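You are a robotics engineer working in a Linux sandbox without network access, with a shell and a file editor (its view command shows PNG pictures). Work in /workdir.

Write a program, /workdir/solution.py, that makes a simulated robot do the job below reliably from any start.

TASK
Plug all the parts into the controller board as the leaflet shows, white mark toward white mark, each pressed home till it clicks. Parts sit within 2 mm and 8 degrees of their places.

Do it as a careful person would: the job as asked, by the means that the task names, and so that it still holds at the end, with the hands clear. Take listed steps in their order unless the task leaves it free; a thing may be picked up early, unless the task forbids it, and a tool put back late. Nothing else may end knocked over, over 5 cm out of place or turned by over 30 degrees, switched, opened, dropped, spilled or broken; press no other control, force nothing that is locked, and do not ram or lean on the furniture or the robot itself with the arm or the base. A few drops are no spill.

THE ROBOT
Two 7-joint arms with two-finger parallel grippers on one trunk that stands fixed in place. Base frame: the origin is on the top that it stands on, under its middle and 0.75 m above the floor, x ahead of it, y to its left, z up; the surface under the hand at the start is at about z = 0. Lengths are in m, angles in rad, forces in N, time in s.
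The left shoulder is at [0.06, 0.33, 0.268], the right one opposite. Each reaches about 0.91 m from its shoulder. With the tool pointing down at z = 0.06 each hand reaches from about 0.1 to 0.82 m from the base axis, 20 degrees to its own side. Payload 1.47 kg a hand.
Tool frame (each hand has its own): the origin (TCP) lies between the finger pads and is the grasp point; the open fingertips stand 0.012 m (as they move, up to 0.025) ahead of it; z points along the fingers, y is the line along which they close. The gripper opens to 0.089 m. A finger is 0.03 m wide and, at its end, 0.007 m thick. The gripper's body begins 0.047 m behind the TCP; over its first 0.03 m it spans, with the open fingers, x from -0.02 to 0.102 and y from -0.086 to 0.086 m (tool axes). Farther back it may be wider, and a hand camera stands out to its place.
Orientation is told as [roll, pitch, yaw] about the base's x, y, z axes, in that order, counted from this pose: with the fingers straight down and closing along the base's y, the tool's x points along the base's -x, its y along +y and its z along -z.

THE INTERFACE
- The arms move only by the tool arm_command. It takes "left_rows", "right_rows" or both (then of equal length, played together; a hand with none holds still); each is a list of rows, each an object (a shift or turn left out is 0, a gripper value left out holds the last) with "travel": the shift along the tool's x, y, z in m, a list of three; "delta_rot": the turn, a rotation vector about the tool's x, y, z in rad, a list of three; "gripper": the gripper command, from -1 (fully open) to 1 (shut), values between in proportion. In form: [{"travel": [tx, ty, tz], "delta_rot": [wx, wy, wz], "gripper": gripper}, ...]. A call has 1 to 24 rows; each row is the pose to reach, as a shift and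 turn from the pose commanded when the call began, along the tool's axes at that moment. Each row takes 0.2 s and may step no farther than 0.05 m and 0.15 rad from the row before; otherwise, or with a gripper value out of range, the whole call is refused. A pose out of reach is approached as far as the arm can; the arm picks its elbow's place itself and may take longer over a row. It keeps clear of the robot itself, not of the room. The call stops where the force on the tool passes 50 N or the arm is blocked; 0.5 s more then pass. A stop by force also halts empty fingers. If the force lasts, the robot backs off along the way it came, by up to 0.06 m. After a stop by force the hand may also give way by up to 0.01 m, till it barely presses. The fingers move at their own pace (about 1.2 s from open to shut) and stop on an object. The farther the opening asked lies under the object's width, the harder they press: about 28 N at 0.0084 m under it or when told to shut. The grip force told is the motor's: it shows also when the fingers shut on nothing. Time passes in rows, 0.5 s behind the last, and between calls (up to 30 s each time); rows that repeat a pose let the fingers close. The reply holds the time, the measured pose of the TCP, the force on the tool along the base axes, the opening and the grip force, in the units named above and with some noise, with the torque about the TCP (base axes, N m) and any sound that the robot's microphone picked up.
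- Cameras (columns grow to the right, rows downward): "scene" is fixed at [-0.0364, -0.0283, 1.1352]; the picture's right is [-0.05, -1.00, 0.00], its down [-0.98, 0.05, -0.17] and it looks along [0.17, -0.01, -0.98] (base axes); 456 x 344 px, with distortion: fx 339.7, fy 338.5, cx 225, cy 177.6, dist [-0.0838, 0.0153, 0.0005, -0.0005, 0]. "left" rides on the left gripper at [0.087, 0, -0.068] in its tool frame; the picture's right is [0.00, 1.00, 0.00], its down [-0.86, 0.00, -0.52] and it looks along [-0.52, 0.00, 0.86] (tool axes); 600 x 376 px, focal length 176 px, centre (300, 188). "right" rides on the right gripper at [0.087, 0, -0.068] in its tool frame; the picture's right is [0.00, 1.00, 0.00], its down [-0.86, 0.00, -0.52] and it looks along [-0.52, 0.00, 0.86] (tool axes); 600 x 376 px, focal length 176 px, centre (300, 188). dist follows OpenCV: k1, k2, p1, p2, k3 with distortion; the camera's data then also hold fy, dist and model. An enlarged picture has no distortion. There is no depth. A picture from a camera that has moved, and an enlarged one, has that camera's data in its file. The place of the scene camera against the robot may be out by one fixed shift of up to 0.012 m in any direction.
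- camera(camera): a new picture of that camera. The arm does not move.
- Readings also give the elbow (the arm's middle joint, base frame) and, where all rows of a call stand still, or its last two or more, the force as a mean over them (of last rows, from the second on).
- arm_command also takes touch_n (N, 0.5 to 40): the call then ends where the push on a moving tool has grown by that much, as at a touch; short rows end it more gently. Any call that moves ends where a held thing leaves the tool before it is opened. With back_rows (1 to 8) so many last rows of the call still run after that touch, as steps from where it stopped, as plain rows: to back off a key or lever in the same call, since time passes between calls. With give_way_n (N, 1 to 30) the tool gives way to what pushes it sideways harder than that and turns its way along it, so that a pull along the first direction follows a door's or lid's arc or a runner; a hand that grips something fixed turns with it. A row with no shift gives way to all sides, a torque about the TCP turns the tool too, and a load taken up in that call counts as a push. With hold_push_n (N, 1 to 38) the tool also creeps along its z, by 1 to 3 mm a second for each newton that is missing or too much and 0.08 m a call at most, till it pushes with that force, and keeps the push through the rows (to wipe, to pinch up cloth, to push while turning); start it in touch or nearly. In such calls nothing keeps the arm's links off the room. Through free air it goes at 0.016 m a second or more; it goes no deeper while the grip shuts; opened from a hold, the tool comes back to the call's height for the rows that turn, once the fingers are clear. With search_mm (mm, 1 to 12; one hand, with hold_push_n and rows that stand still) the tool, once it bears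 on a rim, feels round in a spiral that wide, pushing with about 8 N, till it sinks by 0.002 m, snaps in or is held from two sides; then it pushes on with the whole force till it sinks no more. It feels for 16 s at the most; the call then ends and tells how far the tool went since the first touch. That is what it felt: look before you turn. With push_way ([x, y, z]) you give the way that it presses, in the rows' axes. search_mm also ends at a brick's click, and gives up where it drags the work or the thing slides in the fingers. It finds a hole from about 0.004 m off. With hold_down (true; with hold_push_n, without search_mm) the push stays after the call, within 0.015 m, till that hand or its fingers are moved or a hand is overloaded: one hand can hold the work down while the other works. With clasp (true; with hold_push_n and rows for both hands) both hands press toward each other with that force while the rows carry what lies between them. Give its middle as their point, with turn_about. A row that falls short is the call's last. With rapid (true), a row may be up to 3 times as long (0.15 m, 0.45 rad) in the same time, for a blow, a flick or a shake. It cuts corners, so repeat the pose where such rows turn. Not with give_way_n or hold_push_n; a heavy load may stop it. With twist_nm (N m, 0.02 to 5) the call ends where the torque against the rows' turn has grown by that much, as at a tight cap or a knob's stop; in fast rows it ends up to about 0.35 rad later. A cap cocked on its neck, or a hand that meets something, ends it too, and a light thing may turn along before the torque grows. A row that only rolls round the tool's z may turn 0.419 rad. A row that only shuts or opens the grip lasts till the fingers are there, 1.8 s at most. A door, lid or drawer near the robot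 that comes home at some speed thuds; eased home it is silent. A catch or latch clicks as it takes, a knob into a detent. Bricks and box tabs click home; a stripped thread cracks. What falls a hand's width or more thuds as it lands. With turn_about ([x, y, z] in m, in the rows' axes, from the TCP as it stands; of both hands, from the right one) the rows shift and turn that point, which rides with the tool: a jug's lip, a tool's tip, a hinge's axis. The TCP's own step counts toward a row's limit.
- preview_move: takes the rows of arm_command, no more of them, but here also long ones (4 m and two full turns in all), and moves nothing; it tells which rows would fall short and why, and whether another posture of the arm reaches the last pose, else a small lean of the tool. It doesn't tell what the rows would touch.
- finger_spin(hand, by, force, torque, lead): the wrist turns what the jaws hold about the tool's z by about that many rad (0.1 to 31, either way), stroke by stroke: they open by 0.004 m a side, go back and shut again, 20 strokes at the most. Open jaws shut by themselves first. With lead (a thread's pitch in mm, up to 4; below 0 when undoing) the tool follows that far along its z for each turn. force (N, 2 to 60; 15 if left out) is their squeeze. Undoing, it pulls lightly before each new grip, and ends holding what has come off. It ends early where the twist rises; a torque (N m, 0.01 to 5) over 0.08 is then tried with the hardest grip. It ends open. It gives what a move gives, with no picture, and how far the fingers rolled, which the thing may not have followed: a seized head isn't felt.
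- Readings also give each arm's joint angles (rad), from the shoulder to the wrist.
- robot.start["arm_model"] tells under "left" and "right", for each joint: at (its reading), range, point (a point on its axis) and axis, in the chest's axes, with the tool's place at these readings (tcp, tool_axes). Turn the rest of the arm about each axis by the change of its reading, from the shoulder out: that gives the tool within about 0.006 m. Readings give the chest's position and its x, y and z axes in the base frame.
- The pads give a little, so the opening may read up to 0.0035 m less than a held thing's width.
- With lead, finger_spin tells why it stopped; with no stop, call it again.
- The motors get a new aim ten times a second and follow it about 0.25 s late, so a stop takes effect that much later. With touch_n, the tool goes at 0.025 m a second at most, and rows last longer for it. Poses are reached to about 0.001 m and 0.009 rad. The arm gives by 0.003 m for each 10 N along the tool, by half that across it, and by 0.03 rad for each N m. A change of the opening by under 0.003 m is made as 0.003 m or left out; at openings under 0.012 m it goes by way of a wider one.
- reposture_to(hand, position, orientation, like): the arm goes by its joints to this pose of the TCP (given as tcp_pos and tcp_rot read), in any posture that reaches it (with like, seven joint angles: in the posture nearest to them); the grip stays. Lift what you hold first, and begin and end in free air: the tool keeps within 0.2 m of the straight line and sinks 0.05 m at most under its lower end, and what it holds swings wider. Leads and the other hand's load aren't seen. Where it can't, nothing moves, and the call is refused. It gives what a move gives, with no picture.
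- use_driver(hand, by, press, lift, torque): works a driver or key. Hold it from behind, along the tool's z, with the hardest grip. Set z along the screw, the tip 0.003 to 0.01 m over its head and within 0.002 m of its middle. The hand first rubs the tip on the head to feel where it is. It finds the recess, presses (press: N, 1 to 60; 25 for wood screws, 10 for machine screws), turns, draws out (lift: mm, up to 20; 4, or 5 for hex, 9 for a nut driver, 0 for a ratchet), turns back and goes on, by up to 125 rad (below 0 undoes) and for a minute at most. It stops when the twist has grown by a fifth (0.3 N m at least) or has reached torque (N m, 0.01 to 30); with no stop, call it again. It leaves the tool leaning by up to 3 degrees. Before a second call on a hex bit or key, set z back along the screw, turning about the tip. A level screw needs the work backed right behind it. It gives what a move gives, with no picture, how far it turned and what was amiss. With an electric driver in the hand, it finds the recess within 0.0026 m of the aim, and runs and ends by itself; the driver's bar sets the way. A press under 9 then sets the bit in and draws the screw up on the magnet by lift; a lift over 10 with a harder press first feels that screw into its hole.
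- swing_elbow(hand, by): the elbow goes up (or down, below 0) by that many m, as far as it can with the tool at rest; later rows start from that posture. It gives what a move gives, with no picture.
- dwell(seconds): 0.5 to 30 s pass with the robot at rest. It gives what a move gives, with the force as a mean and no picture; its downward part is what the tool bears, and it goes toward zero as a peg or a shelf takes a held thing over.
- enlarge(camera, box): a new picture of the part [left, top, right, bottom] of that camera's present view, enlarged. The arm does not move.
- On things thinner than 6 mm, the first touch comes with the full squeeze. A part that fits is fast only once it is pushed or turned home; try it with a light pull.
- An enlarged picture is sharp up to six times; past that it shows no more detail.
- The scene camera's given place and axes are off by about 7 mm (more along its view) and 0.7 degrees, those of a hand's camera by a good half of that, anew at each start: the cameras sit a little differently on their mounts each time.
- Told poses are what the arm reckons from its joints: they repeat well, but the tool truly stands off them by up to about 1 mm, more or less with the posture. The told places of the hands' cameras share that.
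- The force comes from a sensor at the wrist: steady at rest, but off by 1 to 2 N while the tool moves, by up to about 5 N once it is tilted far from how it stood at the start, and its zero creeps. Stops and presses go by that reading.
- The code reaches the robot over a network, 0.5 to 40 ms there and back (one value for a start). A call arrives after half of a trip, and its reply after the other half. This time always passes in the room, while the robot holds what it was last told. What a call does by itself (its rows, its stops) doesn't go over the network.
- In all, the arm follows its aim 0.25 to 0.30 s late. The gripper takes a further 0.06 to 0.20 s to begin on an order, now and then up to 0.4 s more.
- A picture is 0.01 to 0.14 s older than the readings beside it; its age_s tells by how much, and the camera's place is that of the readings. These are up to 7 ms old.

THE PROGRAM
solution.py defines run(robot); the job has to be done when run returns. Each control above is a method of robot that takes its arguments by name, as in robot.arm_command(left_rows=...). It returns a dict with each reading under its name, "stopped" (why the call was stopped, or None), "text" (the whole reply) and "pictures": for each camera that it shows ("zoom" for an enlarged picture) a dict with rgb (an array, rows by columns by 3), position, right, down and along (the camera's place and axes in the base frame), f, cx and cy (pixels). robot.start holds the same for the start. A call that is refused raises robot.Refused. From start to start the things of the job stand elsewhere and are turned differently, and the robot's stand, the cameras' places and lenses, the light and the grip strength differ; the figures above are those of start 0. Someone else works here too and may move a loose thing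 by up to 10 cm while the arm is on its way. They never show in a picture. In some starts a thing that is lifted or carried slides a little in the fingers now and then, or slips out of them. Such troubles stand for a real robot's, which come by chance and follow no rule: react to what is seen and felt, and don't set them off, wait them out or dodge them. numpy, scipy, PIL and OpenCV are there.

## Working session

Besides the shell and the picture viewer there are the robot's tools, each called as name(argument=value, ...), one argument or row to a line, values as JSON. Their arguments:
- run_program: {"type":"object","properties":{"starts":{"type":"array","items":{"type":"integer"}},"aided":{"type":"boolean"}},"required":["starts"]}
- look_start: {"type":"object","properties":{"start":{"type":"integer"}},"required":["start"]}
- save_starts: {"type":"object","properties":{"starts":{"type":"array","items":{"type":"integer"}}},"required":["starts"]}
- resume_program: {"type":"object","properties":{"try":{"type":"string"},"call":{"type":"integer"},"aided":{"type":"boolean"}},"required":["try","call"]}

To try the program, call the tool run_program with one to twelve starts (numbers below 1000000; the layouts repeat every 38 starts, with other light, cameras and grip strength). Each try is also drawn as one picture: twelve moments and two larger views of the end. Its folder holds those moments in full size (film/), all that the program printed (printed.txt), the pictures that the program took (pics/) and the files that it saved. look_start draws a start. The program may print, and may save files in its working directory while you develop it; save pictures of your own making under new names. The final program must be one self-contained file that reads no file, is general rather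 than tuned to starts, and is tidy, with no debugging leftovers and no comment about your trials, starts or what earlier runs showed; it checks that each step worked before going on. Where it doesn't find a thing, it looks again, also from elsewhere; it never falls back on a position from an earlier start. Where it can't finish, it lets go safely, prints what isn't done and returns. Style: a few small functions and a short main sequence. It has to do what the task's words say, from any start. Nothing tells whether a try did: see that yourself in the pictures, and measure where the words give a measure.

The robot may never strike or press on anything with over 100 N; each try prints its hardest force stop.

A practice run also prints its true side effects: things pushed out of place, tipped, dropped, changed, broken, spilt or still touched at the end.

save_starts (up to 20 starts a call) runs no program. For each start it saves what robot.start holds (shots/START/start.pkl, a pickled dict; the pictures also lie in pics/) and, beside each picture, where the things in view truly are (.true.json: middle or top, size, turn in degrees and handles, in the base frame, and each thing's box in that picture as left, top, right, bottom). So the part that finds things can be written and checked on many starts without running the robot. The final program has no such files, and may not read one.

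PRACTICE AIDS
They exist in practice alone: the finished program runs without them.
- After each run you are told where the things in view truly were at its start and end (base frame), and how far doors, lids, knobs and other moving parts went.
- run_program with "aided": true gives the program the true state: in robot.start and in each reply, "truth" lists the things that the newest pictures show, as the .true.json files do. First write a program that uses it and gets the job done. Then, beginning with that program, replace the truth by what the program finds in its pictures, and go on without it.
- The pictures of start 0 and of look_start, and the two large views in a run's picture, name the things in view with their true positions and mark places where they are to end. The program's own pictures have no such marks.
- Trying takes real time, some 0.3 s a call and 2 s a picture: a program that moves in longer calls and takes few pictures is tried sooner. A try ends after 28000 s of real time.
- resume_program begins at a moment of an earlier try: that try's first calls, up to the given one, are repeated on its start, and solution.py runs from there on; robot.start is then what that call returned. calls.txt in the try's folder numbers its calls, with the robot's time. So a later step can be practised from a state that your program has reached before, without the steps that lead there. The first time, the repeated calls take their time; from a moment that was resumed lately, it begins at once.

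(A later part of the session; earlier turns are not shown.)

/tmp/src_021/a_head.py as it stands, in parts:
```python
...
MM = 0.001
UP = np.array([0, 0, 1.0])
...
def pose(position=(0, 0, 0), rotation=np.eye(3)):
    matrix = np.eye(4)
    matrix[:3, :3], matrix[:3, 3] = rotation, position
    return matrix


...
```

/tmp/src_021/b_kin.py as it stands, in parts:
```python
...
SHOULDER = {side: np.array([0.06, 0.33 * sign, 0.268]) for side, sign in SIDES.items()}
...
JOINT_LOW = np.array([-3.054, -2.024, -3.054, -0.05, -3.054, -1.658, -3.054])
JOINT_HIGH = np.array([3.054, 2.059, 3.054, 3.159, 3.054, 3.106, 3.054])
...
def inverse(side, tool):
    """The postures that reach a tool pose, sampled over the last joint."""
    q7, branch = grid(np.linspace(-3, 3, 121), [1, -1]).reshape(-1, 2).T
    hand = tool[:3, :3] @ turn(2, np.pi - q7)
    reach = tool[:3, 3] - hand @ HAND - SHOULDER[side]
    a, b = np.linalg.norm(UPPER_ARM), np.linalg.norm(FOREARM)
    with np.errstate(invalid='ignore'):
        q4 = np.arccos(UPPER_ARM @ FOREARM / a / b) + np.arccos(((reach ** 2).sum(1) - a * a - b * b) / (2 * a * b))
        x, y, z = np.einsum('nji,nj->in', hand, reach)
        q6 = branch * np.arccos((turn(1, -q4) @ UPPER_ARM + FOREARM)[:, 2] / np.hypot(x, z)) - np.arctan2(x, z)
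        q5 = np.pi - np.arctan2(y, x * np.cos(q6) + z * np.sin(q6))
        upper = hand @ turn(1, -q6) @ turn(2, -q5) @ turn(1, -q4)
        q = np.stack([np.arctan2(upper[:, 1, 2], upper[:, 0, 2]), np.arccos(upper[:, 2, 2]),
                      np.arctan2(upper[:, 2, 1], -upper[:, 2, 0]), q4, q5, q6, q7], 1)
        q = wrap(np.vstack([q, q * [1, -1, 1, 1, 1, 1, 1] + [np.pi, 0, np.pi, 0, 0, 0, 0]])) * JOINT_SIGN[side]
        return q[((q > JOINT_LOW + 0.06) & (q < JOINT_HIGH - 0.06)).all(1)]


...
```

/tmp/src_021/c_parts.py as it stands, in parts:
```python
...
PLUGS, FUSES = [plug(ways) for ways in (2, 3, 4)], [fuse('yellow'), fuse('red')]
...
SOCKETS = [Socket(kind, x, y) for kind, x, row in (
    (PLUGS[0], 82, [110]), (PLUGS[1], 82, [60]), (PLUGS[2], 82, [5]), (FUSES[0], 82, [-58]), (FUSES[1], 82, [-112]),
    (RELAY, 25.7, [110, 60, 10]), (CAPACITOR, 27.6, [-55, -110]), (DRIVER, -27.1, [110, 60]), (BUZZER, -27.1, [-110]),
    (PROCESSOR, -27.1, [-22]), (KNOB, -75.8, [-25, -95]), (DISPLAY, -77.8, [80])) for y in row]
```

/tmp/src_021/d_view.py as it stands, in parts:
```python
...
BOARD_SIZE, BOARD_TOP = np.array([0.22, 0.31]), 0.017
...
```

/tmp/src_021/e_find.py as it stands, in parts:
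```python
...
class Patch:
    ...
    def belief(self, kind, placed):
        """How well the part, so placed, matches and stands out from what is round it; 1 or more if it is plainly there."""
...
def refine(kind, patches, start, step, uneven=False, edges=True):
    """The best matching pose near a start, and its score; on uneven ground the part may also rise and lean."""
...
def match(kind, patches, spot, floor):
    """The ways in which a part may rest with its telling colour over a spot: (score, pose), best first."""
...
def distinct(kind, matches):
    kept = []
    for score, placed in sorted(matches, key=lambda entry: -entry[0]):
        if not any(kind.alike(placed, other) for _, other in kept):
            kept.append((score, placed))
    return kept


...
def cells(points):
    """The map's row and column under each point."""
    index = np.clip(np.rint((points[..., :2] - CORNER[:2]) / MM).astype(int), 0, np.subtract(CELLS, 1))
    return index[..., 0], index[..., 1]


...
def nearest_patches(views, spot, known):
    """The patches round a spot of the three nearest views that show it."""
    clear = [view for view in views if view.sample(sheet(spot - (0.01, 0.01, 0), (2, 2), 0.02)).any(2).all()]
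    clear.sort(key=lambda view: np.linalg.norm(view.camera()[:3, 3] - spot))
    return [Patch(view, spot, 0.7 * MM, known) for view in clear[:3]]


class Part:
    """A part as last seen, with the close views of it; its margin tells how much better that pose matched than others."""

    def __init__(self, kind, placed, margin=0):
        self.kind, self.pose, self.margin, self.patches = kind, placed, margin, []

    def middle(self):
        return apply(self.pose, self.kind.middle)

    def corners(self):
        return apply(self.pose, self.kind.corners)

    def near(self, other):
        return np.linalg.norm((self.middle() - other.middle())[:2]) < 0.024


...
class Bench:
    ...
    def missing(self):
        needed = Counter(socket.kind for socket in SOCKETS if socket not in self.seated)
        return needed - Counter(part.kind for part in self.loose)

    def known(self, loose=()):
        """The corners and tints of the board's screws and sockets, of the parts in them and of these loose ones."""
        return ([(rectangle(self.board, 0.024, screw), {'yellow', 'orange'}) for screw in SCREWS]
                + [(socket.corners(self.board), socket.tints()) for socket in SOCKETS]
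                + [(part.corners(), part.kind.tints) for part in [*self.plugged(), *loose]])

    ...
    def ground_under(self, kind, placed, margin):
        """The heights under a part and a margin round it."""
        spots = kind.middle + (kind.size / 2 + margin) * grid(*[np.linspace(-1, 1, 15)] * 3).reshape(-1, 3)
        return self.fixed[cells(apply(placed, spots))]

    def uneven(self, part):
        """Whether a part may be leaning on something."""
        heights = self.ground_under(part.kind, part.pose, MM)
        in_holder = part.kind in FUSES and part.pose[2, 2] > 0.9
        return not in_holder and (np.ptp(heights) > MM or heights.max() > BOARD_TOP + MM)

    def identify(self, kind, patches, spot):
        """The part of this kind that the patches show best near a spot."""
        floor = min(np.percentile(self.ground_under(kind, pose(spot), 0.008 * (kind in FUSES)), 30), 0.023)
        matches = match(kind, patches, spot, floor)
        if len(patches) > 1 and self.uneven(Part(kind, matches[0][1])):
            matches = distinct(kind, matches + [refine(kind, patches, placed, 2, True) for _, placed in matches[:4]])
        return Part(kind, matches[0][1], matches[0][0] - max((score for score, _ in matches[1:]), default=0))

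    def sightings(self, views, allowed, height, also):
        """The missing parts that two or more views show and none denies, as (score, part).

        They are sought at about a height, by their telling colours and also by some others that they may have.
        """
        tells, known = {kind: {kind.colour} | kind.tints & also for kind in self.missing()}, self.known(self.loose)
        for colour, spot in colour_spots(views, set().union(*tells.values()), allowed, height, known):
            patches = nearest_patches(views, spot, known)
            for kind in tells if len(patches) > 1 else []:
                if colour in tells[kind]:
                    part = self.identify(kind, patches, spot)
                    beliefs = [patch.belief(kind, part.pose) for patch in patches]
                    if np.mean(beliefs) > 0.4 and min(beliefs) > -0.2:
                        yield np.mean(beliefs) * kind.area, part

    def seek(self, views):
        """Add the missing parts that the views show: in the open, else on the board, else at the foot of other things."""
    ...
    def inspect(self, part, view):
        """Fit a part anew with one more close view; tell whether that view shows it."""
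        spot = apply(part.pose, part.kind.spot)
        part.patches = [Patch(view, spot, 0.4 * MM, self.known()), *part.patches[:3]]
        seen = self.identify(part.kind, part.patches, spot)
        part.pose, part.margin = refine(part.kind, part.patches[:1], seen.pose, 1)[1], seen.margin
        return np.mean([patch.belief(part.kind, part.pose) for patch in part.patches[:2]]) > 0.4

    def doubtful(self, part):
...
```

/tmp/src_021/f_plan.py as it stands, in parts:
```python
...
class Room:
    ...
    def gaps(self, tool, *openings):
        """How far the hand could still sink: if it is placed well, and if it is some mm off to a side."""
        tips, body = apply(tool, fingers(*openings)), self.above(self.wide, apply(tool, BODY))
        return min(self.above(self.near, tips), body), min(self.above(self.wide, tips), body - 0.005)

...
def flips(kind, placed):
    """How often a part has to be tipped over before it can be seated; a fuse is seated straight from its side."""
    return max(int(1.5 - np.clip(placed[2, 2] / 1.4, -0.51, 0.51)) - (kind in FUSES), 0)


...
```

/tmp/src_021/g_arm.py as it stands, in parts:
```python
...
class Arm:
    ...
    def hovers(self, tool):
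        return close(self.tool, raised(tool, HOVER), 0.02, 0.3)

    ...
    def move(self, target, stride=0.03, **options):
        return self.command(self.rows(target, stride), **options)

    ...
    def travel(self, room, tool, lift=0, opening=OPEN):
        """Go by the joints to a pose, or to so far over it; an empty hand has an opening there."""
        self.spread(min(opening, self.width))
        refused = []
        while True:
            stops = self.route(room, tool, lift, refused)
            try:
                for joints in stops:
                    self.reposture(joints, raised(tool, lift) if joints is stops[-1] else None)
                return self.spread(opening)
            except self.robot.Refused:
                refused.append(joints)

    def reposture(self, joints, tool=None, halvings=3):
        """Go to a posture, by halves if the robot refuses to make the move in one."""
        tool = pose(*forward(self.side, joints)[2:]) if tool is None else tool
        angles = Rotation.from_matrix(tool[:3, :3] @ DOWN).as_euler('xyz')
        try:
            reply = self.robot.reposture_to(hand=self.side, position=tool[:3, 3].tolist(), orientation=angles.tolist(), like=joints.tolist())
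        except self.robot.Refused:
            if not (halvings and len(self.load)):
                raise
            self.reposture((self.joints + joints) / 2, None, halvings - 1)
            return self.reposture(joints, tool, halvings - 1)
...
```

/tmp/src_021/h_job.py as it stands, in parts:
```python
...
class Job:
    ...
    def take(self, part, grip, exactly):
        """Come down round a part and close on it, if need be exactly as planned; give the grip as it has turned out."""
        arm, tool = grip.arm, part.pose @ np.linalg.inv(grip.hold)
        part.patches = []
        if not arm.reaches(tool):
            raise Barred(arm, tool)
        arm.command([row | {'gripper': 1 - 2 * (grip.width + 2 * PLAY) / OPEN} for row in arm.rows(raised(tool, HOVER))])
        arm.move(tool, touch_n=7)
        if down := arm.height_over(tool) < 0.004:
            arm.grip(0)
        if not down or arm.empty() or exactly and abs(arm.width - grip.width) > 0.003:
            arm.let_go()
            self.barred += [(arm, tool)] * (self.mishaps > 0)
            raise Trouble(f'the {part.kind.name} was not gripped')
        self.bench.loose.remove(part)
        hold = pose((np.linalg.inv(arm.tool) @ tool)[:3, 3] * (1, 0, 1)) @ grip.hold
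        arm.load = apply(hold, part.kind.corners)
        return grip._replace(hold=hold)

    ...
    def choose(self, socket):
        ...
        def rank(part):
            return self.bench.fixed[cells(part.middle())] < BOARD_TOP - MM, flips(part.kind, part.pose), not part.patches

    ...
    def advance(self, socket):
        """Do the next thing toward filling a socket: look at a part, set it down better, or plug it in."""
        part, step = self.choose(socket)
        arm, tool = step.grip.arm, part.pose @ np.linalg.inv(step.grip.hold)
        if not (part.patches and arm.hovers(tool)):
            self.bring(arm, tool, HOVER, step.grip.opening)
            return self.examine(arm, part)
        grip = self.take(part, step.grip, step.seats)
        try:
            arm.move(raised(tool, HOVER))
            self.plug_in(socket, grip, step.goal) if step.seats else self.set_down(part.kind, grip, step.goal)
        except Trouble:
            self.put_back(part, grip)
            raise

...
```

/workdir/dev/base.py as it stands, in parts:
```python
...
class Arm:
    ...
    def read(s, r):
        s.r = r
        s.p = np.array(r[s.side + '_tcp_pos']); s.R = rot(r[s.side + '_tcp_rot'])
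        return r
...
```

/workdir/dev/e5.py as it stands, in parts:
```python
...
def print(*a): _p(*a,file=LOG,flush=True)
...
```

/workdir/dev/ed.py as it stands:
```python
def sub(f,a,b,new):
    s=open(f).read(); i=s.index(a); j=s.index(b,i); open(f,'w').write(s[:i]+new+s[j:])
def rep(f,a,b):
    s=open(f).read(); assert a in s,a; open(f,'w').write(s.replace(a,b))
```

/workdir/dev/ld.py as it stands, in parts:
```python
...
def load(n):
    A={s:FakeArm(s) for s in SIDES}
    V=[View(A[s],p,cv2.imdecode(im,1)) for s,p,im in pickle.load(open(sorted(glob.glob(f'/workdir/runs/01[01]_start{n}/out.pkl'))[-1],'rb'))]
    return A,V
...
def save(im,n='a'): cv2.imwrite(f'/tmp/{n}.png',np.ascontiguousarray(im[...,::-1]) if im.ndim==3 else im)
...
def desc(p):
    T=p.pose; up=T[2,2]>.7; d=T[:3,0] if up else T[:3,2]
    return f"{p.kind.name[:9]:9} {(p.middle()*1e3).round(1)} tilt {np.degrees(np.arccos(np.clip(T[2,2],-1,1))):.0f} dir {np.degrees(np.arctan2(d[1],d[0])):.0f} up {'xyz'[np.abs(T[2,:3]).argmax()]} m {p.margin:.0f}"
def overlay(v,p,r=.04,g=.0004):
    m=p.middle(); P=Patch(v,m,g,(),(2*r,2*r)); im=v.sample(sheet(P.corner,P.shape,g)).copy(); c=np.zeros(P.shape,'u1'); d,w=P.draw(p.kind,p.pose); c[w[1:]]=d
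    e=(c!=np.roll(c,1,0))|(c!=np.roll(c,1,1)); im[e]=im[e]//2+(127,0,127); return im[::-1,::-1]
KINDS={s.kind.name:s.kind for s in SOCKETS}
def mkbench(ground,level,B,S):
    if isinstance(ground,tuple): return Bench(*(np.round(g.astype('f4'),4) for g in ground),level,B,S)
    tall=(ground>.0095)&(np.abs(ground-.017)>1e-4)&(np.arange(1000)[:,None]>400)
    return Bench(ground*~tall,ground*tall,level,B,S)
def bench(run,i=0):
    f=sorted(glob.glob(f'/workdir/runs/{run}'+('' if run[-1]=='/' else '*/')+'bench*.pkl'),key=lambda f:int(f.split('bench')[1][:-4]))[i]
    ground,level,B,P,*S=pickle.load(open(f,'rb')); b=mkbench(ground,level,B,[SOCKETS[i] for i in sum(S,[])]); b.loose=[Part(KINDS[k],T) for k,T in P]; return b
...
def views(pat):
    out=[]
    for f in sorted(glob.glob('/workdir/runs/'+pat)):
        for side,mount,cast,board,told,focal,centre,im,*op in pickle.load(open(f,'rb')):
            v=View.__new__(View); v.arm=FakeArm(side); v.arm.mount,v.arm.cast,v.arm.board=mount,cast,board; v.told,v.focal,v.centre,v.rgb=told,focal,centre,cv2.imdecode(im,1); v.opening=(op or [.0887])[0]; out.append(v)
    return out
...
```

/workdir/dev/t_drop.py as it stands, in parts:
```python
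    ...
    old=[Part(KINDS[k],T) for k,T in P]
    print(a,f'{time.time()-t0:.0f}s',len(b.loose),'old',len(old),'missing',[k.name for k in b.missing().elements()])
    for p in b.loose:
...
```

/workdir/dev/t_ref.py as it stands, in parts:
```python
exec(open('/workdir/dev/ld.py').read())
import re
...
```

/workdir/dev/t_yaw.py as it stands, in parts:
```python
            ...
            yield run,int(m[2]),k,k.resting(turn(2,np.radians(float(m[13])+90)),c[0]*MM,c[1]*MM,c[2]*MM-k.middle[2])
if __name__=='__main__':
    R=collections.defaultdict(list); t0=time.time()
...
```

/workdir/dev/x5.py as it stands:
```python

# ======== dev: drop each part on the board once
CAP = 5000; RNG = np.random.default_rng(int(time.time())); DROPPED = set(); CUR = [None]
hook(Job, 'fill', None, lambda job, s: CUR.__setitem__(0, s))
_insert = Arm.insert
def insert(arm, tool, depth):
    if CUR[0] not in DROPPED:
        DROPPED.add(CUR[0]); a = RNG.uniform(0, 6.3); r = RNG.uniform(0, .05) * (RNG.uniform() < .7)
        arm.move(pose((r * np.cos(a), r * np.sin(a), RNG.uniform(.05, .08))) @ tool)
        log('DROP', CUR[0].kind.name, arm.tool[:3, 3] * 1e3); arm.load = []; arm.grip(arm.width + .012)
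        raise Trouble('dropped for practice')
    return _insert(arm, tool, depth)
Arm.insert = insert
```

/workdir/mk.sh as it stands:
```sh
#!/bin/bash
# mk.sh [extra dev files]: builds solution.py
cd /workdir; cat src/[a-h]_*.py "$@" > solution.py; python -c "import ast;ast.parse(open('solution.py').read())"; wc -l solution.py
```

```bash
cd /workdir && python - <<'EOF'
exec(open('dev/ed.py').read())
f='src/e_find.py'
sub(f,'    def uneven(self, part):','    def sightings(','''    def uneven(self, part):
        """Whether a part may be leaning on something."""
        heights = self.ground_under(part.kind, part.pose, MM)
        in_holder = part.kind in FUSES and part.pose[2, 2] > 0.9 and not self.on_board(part.middle())
        return not in_holder and (np.ptp(heights) > MM or heights.max() > BOARD_TOP + MM)

    def on_board(self, point):
        return (self.fixed > self.ground)[cells(point)]

    def identify(self, kind, patches, spot, guesses=()):
        """The part of this kind that the patches show best near a spot, on the ground or on a socket's rim."""
        heights = self.ground_under(kind, pose(spot), 0.008 * (kind in FUSES and not self.on_board(spot)))
        floors = {min(np.percentile(heights, 30), 0.021)}
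        if self.on_board(spot) and heights.max() > BOARD_TOP + MM:
            floors = {BOARD_TOP, min(heights.max(), 0.028)}
        matches = distinct(kind, [entry for floor in floors for entry in match(kind, patches, spot, floor)])
        if len(patches) > 1 and self.uneven(Part(kind, matches[0][1])):
            starts = [*guesses, *(placed for _, placed in matches[:4])]
            matches = distinct(kind, matches + [refine(kind, patches, placed, 2, True) for placed in starts])
        return Part(kind, matches[0][1], matches[0][0] - max((score for score, _ in matches[1:]), default=0))

''')
rep(f,'''                    if np.mean(beliefs) > 0.4 and min(beliefs) > -0.2:
''','''                    if np.mean(beliefs) > 0.4 and min(beliefs) > -0.2:
''')
rep(f,'seen = self.identify(part.kind, part.patches, spot)','seen = self.identify(part.kind, part.patches, spot, [part.pose])')
rep('src/h_job.py','return self.bench.fixed[cells(part.middle())] < BOARD_TOP - MM, flips','return not self.bench.on_board(part.middle()), flips')
rep('src/b_kin.py','''        return q[((q > JOINT_LOW + 0.06) & (q < JOINT_HIGH - 0.06)).all(1)]''','''        folded = q[:, 3] + 0.25 * np.maximum(np.abs(q[:, 5] - 1.1) - 0.7, 0) > 2.95
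        return q[((q > JOINT_LOW + 0.06) & (q < JOINT_HIGH - 0.06)).all(1) & ~folded]''')
rep('src/b_kin.py','"""The postures that reach a tool pose, sampled over the last joint."""','"""The postures that reach a tool pose without folding the arm onto itself, sampled over the last joint."""')
rep('src/g_arm.py','''                refused.append(joints)

''','''                refused.append(joints)
                if len(refused) % 3 == 0 and self.joints[3] > 2.6:
                    self.unfold(room)

    def unfold(self, room):
        """Take the hand a little up and away from the shoulder, if there is room."""
        outward = (self.tool[:3, 3] - SHOULDER[self.side]) * (1, 1, 0)
        target = pose(0.07 * outward / np.linalg.norm(outward) + 0.04 * UP) @ self.tool
        if room.gaps(target, self.width)[1] > 0.05:
            self.move(target, touch_n=7)

''')
EOF
cat > dev/t_search.py <<'EOF'
exec(open('dev/ld.py').read())
def state(run,t):
    B,P,S,T=pickle.load(open(f'runs/{run}/state{t}.pkl','rb'))
    f=max((f for f in glob.glob(f'runs/{run}/bench*.pkl') if int(f.split('bench')[1][:-4])<=int(t)),key=lambda f:int(f.split('bench')[1][:-4]))
    g,l,*_=pickle.load(open(f,'rb')); b=mkbench(g,l,B,[SOCKETS[i] for i in S]); b.loose=[Part(KINDS[k],T_) for k,T_ in P]
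    return b,T
def tdesc(T,p):
    if not T: return ''
    t=min(T,key=lambda t:np.linalg.norm(t['centre']-p.middle())); return f"| {t['name'][:12]} err {((p.middle()-t['centre'])*1e3).round(1)} yaw {t.get('yaw')} tilt {t.get('tilt')}"
if __name__=='__main__':
  tiles=[]
  for a in sys.argv[1:]:
    run,t=a.split(':'); b,T=state(run,t); V=views(f'{run}/search{t}.pkl'); old=list(b.loose); t0=time.time(); miss=[k.name for k in b.missing().elements()]; b.seek(V)
    print(a,f'{time.time()-t0:.0f}s',miss)
    for p in b.loose:
        if p not in old:
            pp=nearest_patches(V,p.middle(),b.known())
            print('   new',desc(p),np.array([x.belief(p.kind,p.pose) for x in pp]),tdesc(T,p))
            im=np.hstack([overlay(v,p) for v in (V+V)[:3]]).copy(); cv2.putText(im,a[4:]+' '+p.kind.name,(2,12),0,.45,(255,255,0)); tiles.append(im)
  while len(tiles)%3: tiles.append(0*tiles[0])
  if tiles: save(np.vstack([np.hstack(tiles[i:i+3]) for i in range(0,len(tiles),3)]))
EOF
W=190 ./lg.sh 021_start21 | grep -E "SEEK|FOUND|DROP" | head -30; ls runs/021_start21/search* | wc -l
```

```text
59.3 SEEK survey 38s 17 board [330. 120.3 17. ] missing []
137.4 DROP 2-way plug [418.7 228.5 121.1]
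150.7 SEEK search 7s 17 board [331. 119.7 17. ] missing []
150.7 FOUND 2-way plug [385. 247.3 24. ] tilt 89 dir 159 up x m 108 TRUE two-way term err [1. -0.7 -1. ] yaw -111.0 tilt 90
422.3 DROP 3-way plug [391.3 195.4 120.9]
436.5 SEEK search 6s 16 board [330.5 119.6 17. ] missing []
436.5 FOUND 3-way plug [391.3 163.9 26.4] tilt 91 dir -83 up x m 53 TRUE three-way te err [0.3 -1.1 -2.6] yaw -175.0 tilt 90
615.3 DROP 4-way plug [416.9 122.8 125.8]
632.2 SEEK search 10s 15 board [330.1 119.9 17. ] missing []
632.2 FOUND 4-way plug [386.8 135.9 23.4] tilt 91 dir 172 up x m 252 TRUE four-way ter err [0.8 -1.1 -1.6] yaw -98.0 tilt 90
856.4 DROP yellow fuse [385.4 62.5 104.3]
880.9 SEEK search 2s 14 board [330. 119.5 17. ] missing []
880.9 FOUND yellow fuse [463.2 44.9 12.7] tilt 99 dir -171 up x m 176 TRUE yellow plug- err [1.2 -1.1 -1.3] yaw -81.0 tilt 102
1177.2 DROP red fuse [387. 7.2 133.8]
1203.4 SEEK search 3s 12 board [330.2 119.4 17. ] missing ['red fuse']
1216.8 SEEK search 2s 13 board [329.6 119.4 17. ] missing []
1216.8 FOUND red fuse [416.2 1.9 32.5] tilt 0 dir -5 up z m 102 TRUE red plug-in err [6.2 -7.1 -10.5] yaw -94.0 tilt 4
1259.8 SEEK survey 44s 13 board [328.9 120.7 17. ] missing []
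1317.7 SEEK search 2s 13 board [329.8 119.4 17. ] missing []
1317.7 FOUND red fuse [416.4 1.3 32.5] tilt 0 dir 174 up z m 102 TRUE red plug-in err [6.4 -7.7 -10.5] yaw -94.0 tilt 4
1344.5 SEEK search 2s 13 board [329.8 119.5 17. ] missing []
1344.5 FOUND red fuse [416.4 1.1 32.5] tilt 0 dir 174 up z m 102 TRUE red plug-in err [6.4 -7.9 -10.5] yaw -94.0 tilt 4
1371.7 SEEK search 2s 12 board [329.8 119.5 17. ] missing ['red fuse']
1385.4 SEEK search 2s 12 board [329.8 119.5 17. ] missing ['red fuse']
1411.4 SEEK search 2s 12 board [329.8 119.5 17. ] missing ['red fuse']
1430.8 SEEK search 5s 12 board [329.8 119.5 17. ] missing ['red fuse']
1452.8 SEEK search 2s 12 board [329.8 119.5 17. ] missing ['red fuse']
1472.2 SEEK search 2s 12 board [329.8 119.5 17. ] missing ['red fuse']
1489.8 SEEK search 2s 12 board [329.8 119.5 17. ] missing ['red fuse']
1508.5 SEEK search 2s 12 board [329.8 119.5 17. ] missing ['red fuse']
46
```

```bash
cd /workdir && R=021_start21; timeout 500 python dev/t_search.py $R:150 $R:436 $R:632 $R:880 $R:1203 $R:1216 $R:1317 $R:1344 $R:1371
```

```text
021_start21:150 9s ['2-way plug']
   new 2-way plu [385.  247.3  24. ] tilt 89 dir 159 up x m 108 [2.06 2.24 1.19] | two-way term err [ 1.  -0.7 -1. ] yaw -111.0 tilt 90
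021_start21:436 9s ['3-way plug']
   new 3-way plu [391.3 163.9  26.4] tilt 91 dir -83 up x m 53 [1.74 1.46 1.56] | three-way te err [ 0.3 -1.1 -2.6] yaw -175.0 tilt 90
021_start21:632 14s ['4-way plug']
   new 4-way plu [386.8 135.9  23.4] tilt 91 dir 172 up x m 252 [2.35 1.99 0.62] | four-way ter err [ 0.8 -1.1 -1.6] yaw -98.0 tilt 90
021_start21:880 2s ['yellow fuse']
   new yellow fu [463.2  44.9  12.7] tilt 99 dir -171 up x m 176 [2.56 2.15 2.5 ] | yellow plug- err [ 1.2 -1.1 -1.3] yaw -81.0 tilt 102
021_start21:1203 3s ['red fuse']
   new red fuse  [409.2   7.8  42.9] tilt 4 dir -3 up z m 74 [0.16 0.6  0.53] | red plug-in  err [-0.8 -1.2 -0.1] yaw -94.0 tilt 4
021_start21:1216 3s ['red fuse']
   new red fuse  [409.1   8.1  43.4] tilt 1 dir 177 up z m 119 [0.21 1.02 1.21] | red plug-in  err [-0.9 -0.9  0.4] yaw -94.0 tilt 4
021_start21:1317 3s ['red fuse']
   new red fuse  [409.8   7.6  43.4] tilt 0 dir 177 up z m 115 [0.22 1.11 1.18] | red plug-in  err [-0.2 -1.4  0.4] yaw -94.0 tilt 4
021_start21:1344 3s ['red fuse']
   new red fuse  [409.9   8.   43.2] tilt 0 dir 177 up z m 120 [0.32 1.1  1.19] | red plug-in  err [-0.1 -1.   0.2] yaw -94.0 tilt 4
021_start21:1371 2s ['red fuse']
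```

View /tmp/a.png

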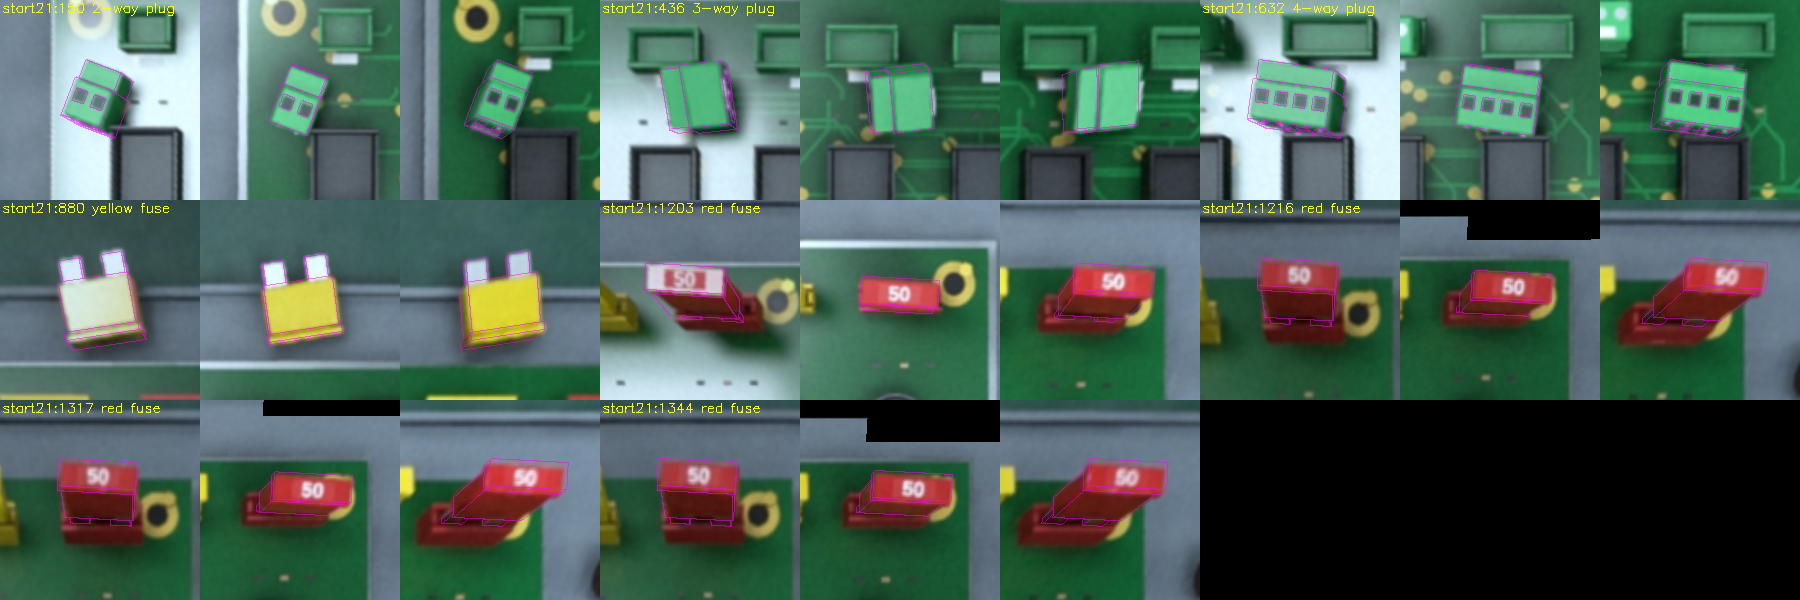

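```bash
cd /workdir && python - <<'EOF'
exec(open('dev/ed.py').read())
f='src/e_find.py'
rep(f,'''    """A part as last seen, with the close views of it; its margin tells how much better that pose matched than others."""''','''    """A part as last seen, with the views of it; its margin tells how much better that pose matched than others."""''')
rep(f,'''        self.kind, self.pose, self.margin, self.patches = kind, placed, margin, []''','''        self.kind, self.pose, self.margin, self.patches, self.examined = kind, placed, margin, [], False''')
rep(f,'''                    if np.mean(beliefs) > 0.4 and min(beliefs) > -0.2:
''','''                    if np.mean(beliefs) > 0.4 and min(beliefs) > -0.2:
                        part.patches = patches if self.on_board(spot) else []
''')
rep(f,'''        part.pose, part.margin = refine(part.kind, part.patches[:1], seen.pose, 1)[1], seen.margin
        return np.mean([patch.belief(part.kind, part.pose) for patch in part.patches[:2]]) > 0.4
''','''        part.pose, part.margin, part.examined = refine(part.kind, part.patches[:1], seen.pose, 1)[1], seen.margin, True
        beliefs = [patch.belief(part.kind, part.pose) for patch in part.patches]
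        return np.mean(beliefs) > 0.4 and beliefs[0] > -0.05
''')
f='src/h_job.py'
rep(f,'flips(part.kind, part.pose), not part.patches','flips(part.kind, part.pose), not part.examined')
rep(f,'if not (part.patches and arm.hovers(tool)):','if not (part.examined and arm.hovers(tool)):')
rep(f,'        part.patches = []\n','        part.patches, part.examined = [], False\n')
rep('dev/x5.py','CAP = 5000;','CAP = 4200;')
rep('dev/x5.py','''        DROPPED.add(CUR[0]); a =''','''        DROPPED.add(CUR[0])
        if SOCKETS.index(CUR[0]) < 4 or CUR[0].kind in KINDS_DROPPED: return _insert(arm, tool, depth)
        KINDS_DROPPED.add(CUR[0].kind); a =''')
rep('dev/x5.py','DROPPED = set();','DROPPED = set(); KINDS_DROPPED = set();')
EOF
(for n in 11 17 21 23; do timeout 280 python dev/t_all.py $n; done > /tmp/all_a.txt 2>&1 &) ; for n in 1 4 16 22; do timeout 140 python dev/t_all.py $n; done > /tmp/all_b.txt 2>&1; grep -hE "None|TOTAL|Error|  no " /tmp/all_a.txt /tmp/all_b.txt
```

```text
  no display
TOTAL 11 36 102
TOTAL 17 29 91
TOTAL 21 34 91
TOTAL 1 33 93
TOTAL 4 29 57
TOTAL 16 32 98
TOTAL 22 30 63
```

```bash
cd /workdir && ./mk.sh dev/hooks.py dev/x5.py
```

```text
1607 solution.py
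```

run_program(
  starts=[21,3,7,30],
  aided=true,
)

```text
start 21: the program ran to its end; ended at 2702 s after 1546 calls; force stops 0; side effects: none; picture: runs/022_start21/film.png
truly, at the start (base frame, m): plug-in relay middle [0.494, 0.34, 0.012], turned -177.0 degrees; plug-in relay middle [0.27, 0.332, 0.016], turned -43.0 degrees; plug-in relay middle [0.487, -0.179, 0.011], turned 82.0 degrees; smoothing capacitor middle [0.395, -0.078, 0.016], turned -3.0 degrees; smoothing capacitor middle [0.322, -0.203, 0.016], turned -124.0 degrees; two-way terminal plug middle [0.458, 0.559, 0.008], turned 127.0 degrees; three-way terminal plug middle [0.26, 0.465, 0.013], turned -56.0 degrees; four-way terminal plug middle [0.439, -0.138, 0.013], turned 104.0 degrees; yellow plug-in fuse middle [0.488, -0.012, 0.005], turned 76.0 degrees; red plug-in fuse middle [0.174, -0.171, 0.005], turned 89.0 degrees; motor driver module middle [0.333, 0.417, 0.013], turned 20.0 degrees; motor driver module middle [0.229, 0.516, 0.013], turned 92.0 degrees; processor module middle [0.245, -0.095, 0.013], turned -90.0 degrees; plug-in buzzer middle [0.345, -0.147, 0.015], turned -59.0 degrees; display module middle [0.139, 0.247, 0.009], turned -176.0 degrees; orange pointer knob middle [0.101, -0.188, 0.009], turned 126.0 degrees
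truly, at the end (base frame, m): plug-in relay middle [0.346, 0.137, 0.038], turned -91.0 degrees; plug-in relay middle [0.347, 0.237, 0.038], turned -91.0 degrees; plug-in relay middle [0.346, 0.187, 0.038], turned -91.0 degrees; smoothing capacitor middle [0.346, 0.017, 0.038], turned -94.0 degrees; smoothing capacitor middle [0.347, 0.072, 0.038], turned -89.0 degrees; two-way terminal plug middle [0.403, 0.236, 0.033], turned -91.0 degrees; three-way terminal plug middle [0.402, 0.186, 0.033], turned -91.0 degrees; four-way terminal plug middle [0.401, 0.131, 0.033], turned -91.0 degrees; yellow plug-in fuse middle [0.401, 0.068, 0.036], turned 89.0 degrees; red plug-in fuse middle [0.4, 0.014, 0.036], turned -90.0 degrees; motor driver module middle [0.294, 0.237, 0.032], turned -90.0 degrees; motor driver module middle [0.293, 0.187, 0.032], turned -91.0 degrees; processor module middle [0.292, 0.106, 0.03], turned -91.0 degrees; plug-in buzzer middle [0.291, 0.017, 0.03], turned 49.0 degrees; display module middle [0.242, 0.208, 0.03], turned -90.0 degrees; orange pointer knob middle [0.242, 0.033, 0.035], turned -94.0 degrees
the 4-way plug was not gripped
the 4-way plug is not where it seemed to be
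no yellow fuse is in sight and in reach
the yellow fuse was not gripped
dropped for practice
dropped for practice
dropped for practice
dropped for practice
dropped for practice
dropped for practice
dropped for practice
dropped for practice

start 3: the program ran to its end; ended at 4221 s after 2528 calls; force stops 0; side effects: none; picture: runs/022_start3/film.png
truly, at the start (base frame, m): plug-in relay middle [0.438, 0.333, 0.016], turned -134.0 degrees; plug-in relay middle [0.262, 0.313, 0.016], turned -116.0 degrees; plug-in relay middle [0.379, -0.28, 0.016], turned 176.0 degrees; smoothing capacitor middle [0.387, -0.1, 0.016], turned -150.0 degrees; smoothing capacitor middle [0.264, -0.349, 0.011], turned 180.0 degrees; two-way terminal plug middle [0.435, 0.513, 0.013], turned 42.0 degrees; three-way terminal plug middle [0.229, 0.523, 0.013], turned 83.0 degrees; four-way terminal plug middle [0.371, -0.189, 0.013], turned 131.0 degrees; yellow plug-in fuse middle [0.442, -0.114, 0.01], turned 102.0 degrees; red plug-in fuse middle [0.098, -0.191, 0.005], turned -137.0 degrees; motor driver module middle [0.34, 0.511, 0.013], turned -80.0 degrees; motor driver module middle [0.271, 0.557, 0.008], turned -23.0 degrees; processor module middle [0.148, -0.014, 0.008], turned 97.0 degrees; plug-in buzzer middle [0.291, -0.171, 0.015], turned -67.0 degrees; orange pointer knob middle [0.231, -0.156, 0.014], turned -27.0 degrees; orange pointer knob middle [0.32, 0.375, 0.014], turned 124.0 degrees
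truly, at the end (base frame, m): plug-in relay middle [0.355, 0.13, 0.039], turned -89.0 degrees; plug-in relay middle [0.355, 0.18, 0.038], turned -90.0 degrees; plug-in relay middle [0.355, 0.23, 0.038], turned -90.0 degrees; smoothing capacitor middle [0.358, 0.01, 0.038], turned -90.0 degrees; smoothing capacitor middle [0.358, 0.065, 0.038], turned -91.0 degrees; two-way terminal plug middle [0.411, 0.23, 0.033], turned -90.0 degrees; three-way terminal plug middle [0.411, 0.18, 0.033], turned -90.0 degrees; four-way terminal plug middle [0.412, 0.125, 0.033], turned -90.0 degrees; yellow plug-in fuse middle [0.412, 0.062, 0.036], turned 90.0 degrees; red plug-in fuse middle [0.41, 0.005, 0.041], turned -90.0 degrees; motor driver module middle [0.302, 0.23, 0.032], turned -89.0 degrees; motor driver module middle [0.302, 0.18, 0.032], turned -90.0 degrees; processor module middle [0.148, -0.014, 0.008], turned 97.0 degrees; plug-in buzzer middle [0.303, 0.01, 0.03], turned 155.0 degrees; display module middle [0.117, 0.237, 0.009], turned -143.0 degrees; orange pointer knob middle [0.231, -0.156, 0.014], turned -27.0 degrees
a part has slipped out of the fingers
a part has slipped out of the fingers
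dropped for practice
no red fuse is in sight and in reach
no red fuse is in sight and in reach
no red fuse is in sight and in reach
no red fuse is in sight and in reach
no red fuse is in sight and in reach
no red fuse is in sight and in reach
dropped for practice
a part has slipped out of the fingers
dropped for practice
a part has slipped out of the fingers
no capacitor is in sight and in reach
no capacitor is in sight and in reach
the capacitor was not gripped
no capacitor is in sight and in reach
a part has slipped out of the fingers
a part has slipped out of the fingers
a part has slipped out of the fingers
dropped for practice
dropped for practice

start 7: the program ran to its end; ended at 3611 s after 1723 calls; force stops 1, the hardest at 62 N; side effects: none; picture: runs/022_start7/film.png
truly, at the start (base frame, m): plug-in relay middle [0.415, 0.035, 0.022], turned -90.0 degrees; plug-in relay middle [0.508, -0.114, 0.011], turned -18.0 degrees; plug-in relay middle [0.497, -0.54, 0.011], turned -45.0 degrees; smoothing capacitor middle [0.382, -0.396, 0.016], turned 18.0 degrees; smoothing capacitor middle [0.19, -0.653, 0.011], turned -22.0 degrees; two-way terminal plug middle [0.4, 0.258, 0.008], turned -111.0 degrees; three-way terminal plug middle [0.333, 0.276, 0.008], turned 143.0 degrees; four-way terminal plug middle [0.4, -0.518, 0.013], turned 42.0 degrees; yellow plug-in fuse middle [0.461, -0.338, 0.021], turned 91.0 degrees; red plug-in fuse middle [0.166, -0.484, 0.005], turned 56.0 degrees; motor driver module middle [0.286, 0.18, 0.013], turned 7.0 degrees; motor driver module middle [0.269, 0.217, 0.013], turned 91.0 degrees; processor module middle [0.156, -0.206, 0.008], turned 142.0 degrees; plug-in buzzer middle [0.304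, -0.459, 0.015], turned 46.0 degrees; display module middle [0.159, -0.112, 0.01], turned 39.0 degrees; orange pointer knob middle [0.077, -0.544, 0.009], turned 71.0 degrees
truly, at the end (base frame, m): plug-in relay middle [0.353, -0.169, 0.038], turned -90.0 degrees; plug-in relay middle [0.354, -0.069, 0.038], turned -90.0 degrees; plug-in relay middle [0.353, -0.119, 0.038], turned -91.0 degrees; smoothing capacitor middle [0.354, -0.289, 0.038], turned -96.0 degrees; smoothing capacitor middle [0.354, -0.234, 0.038], turned -90.0 degrees; two-way terminal plug middle [0.41, -0.069, 0.033], turned -90.0 degrees; three-way terminal plug middle [0.409, -0.119, 0.033], turned -90.0 degrees; four-way terminal plug middle [0.409, -0.174, 0.033], turned -90.0 degrees; yellow plug-in fuse middle [0.408, -0.237, 0.036], turned 90.0 degrees; red plug-in fuse middle [0.408, -0.291, 0.036], turned 90.0 degrees; motor driver module middle [0.301, -0.068, 0.032], turned -90.0 degrees; motor driver module middle [0.3, -0.118, 0.032], turned -90.0 degrees; processor module middle [0.3, -0.2, 0.029], turned -90.0 degrees; plug-in buzzer middle [0.299, -0.288, 0.03], turned -51.0 degrees; display module middle [0.249, -0.098, 0.03], turned -91.0 degrees; orange pointer knob middle [0.251, -0.203, 0.035], turned -97.0 degrees
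dropped for practice
dropped for practice
dropped for practice
dropped for practice
dropped for practice
dropped for practice
the processor did not go in
dropped for practice
the knob did not go in
dropped for practice

start 30: the program ran to its end; ended at 2965 s after 1582 calls; force stops 1, the hardest at 50 N; side effects: none; picture: runs/022_start30/film.png
truly, at the start (base frame, m): plug-in relay middle [0.428, 0.013, 0.016], turned 137.0 degrees; plug-in relay middle [0.382, 0.01, 0.016], turned 15.0 degrees; plug-in relay middle [0.287, -0.435, 0.016], turned -74.0 degrees; smoothing capacitor middle [0.404, -0.376, 0.016], turned 91.0 degrees; smoothing capacitor middle [0.303, -0.551, 0.016], turned -79.0 degrees; two-way terminal plug middle [0.448, 0.108, 0.013], turned -9.0 degrees; three-way terminal plug middle [0.209, 0.121, 0.013], turned 98.0 degrees; four-way terminal plug middle [0.379, -0.472, 0.013], turned -43.0 degrees; yellow plug-in fuse middle [0.488, -0.22, 0.009], turned 122.0 degrees; red plug-in fuse middle [0.218, -0.58, 0.01], turned 88.0 degrees; motor driver module middle [0.281, 0.125, 0.013], turned 75.0 degrees; motor driver module middle [0.282, 0.173, 0.013], turned 19.0 degrees; processor module middle [0.165, -0.298, 0.008], turned 75.0 degrees; plug-in buzzer middle [0.379, -0.557, 0.015], turned 166.0 degrees; display module middle [0.115, 0.005, 0.009], turned -104.0 degrees; orange pointer knob middle [0.132, -0.453, 0.009], turned -162.0 degrees
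truly, at the end (base frame, m): plug-in relay middle [0.353, -0.17, 0.038], turned -90.0 degrees; plug-in relay middle [0.354, -0.07, 0.038], turned -90.0 degrees; plug-in relay middle [0.354, -0.12, 0.038], turned -90.0 degrees; smoothing capacitor middle [0.355, -0.29, 0.038], turned -96.0 degrees; smoothing capacitor middle [0.355, -0.235, 0.038], turned -80.0 degrees; two-way terminal plug middle [0.41, -0.071, 0.033], turned -90.0 degrees; three-way terminal plug middle [0.41, -0.121, 0.033], turned -90.0 degrees; four-way terminal plug middle [0.409, -0.176, 0.033], turned -90.0 degrees; yellow plug-in fuse middle [0.409, -0.239, 0.036], turned 90.0 degrees; red plug-in fuse middle [0.409, -0.293, 0.036], turned 90.0 degrees; motor driver module middle [0.301, -0.07, 0.032], turned -90.0 degrees; motor driver module middle [0.301, -0.12, 0.032], turned -90.0 degrees; processor module middle [0.3, -0.202, 0.029], turned -90.0 degrees; plug-in buzzer middle [0.3, -0.29, 0.03], turned 130.0 degrees; display module middle [0.25, -0.1, 0.03], turned -91.0 degrees; orange pointer knob middle [0.251, -0.205, 0.035], turned -81.0 degrees
a part has slipped out of the fingers
a part has slipped out of the fingers
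a part has slipped out of the fingers
dropped for practice
dropped for practice
dropped for practice
dropped for practice
dropped for practice
dropped for practice
the knob was not gripped
the knob is not where it seemed to be
dropped for practice
dropped for practice
```

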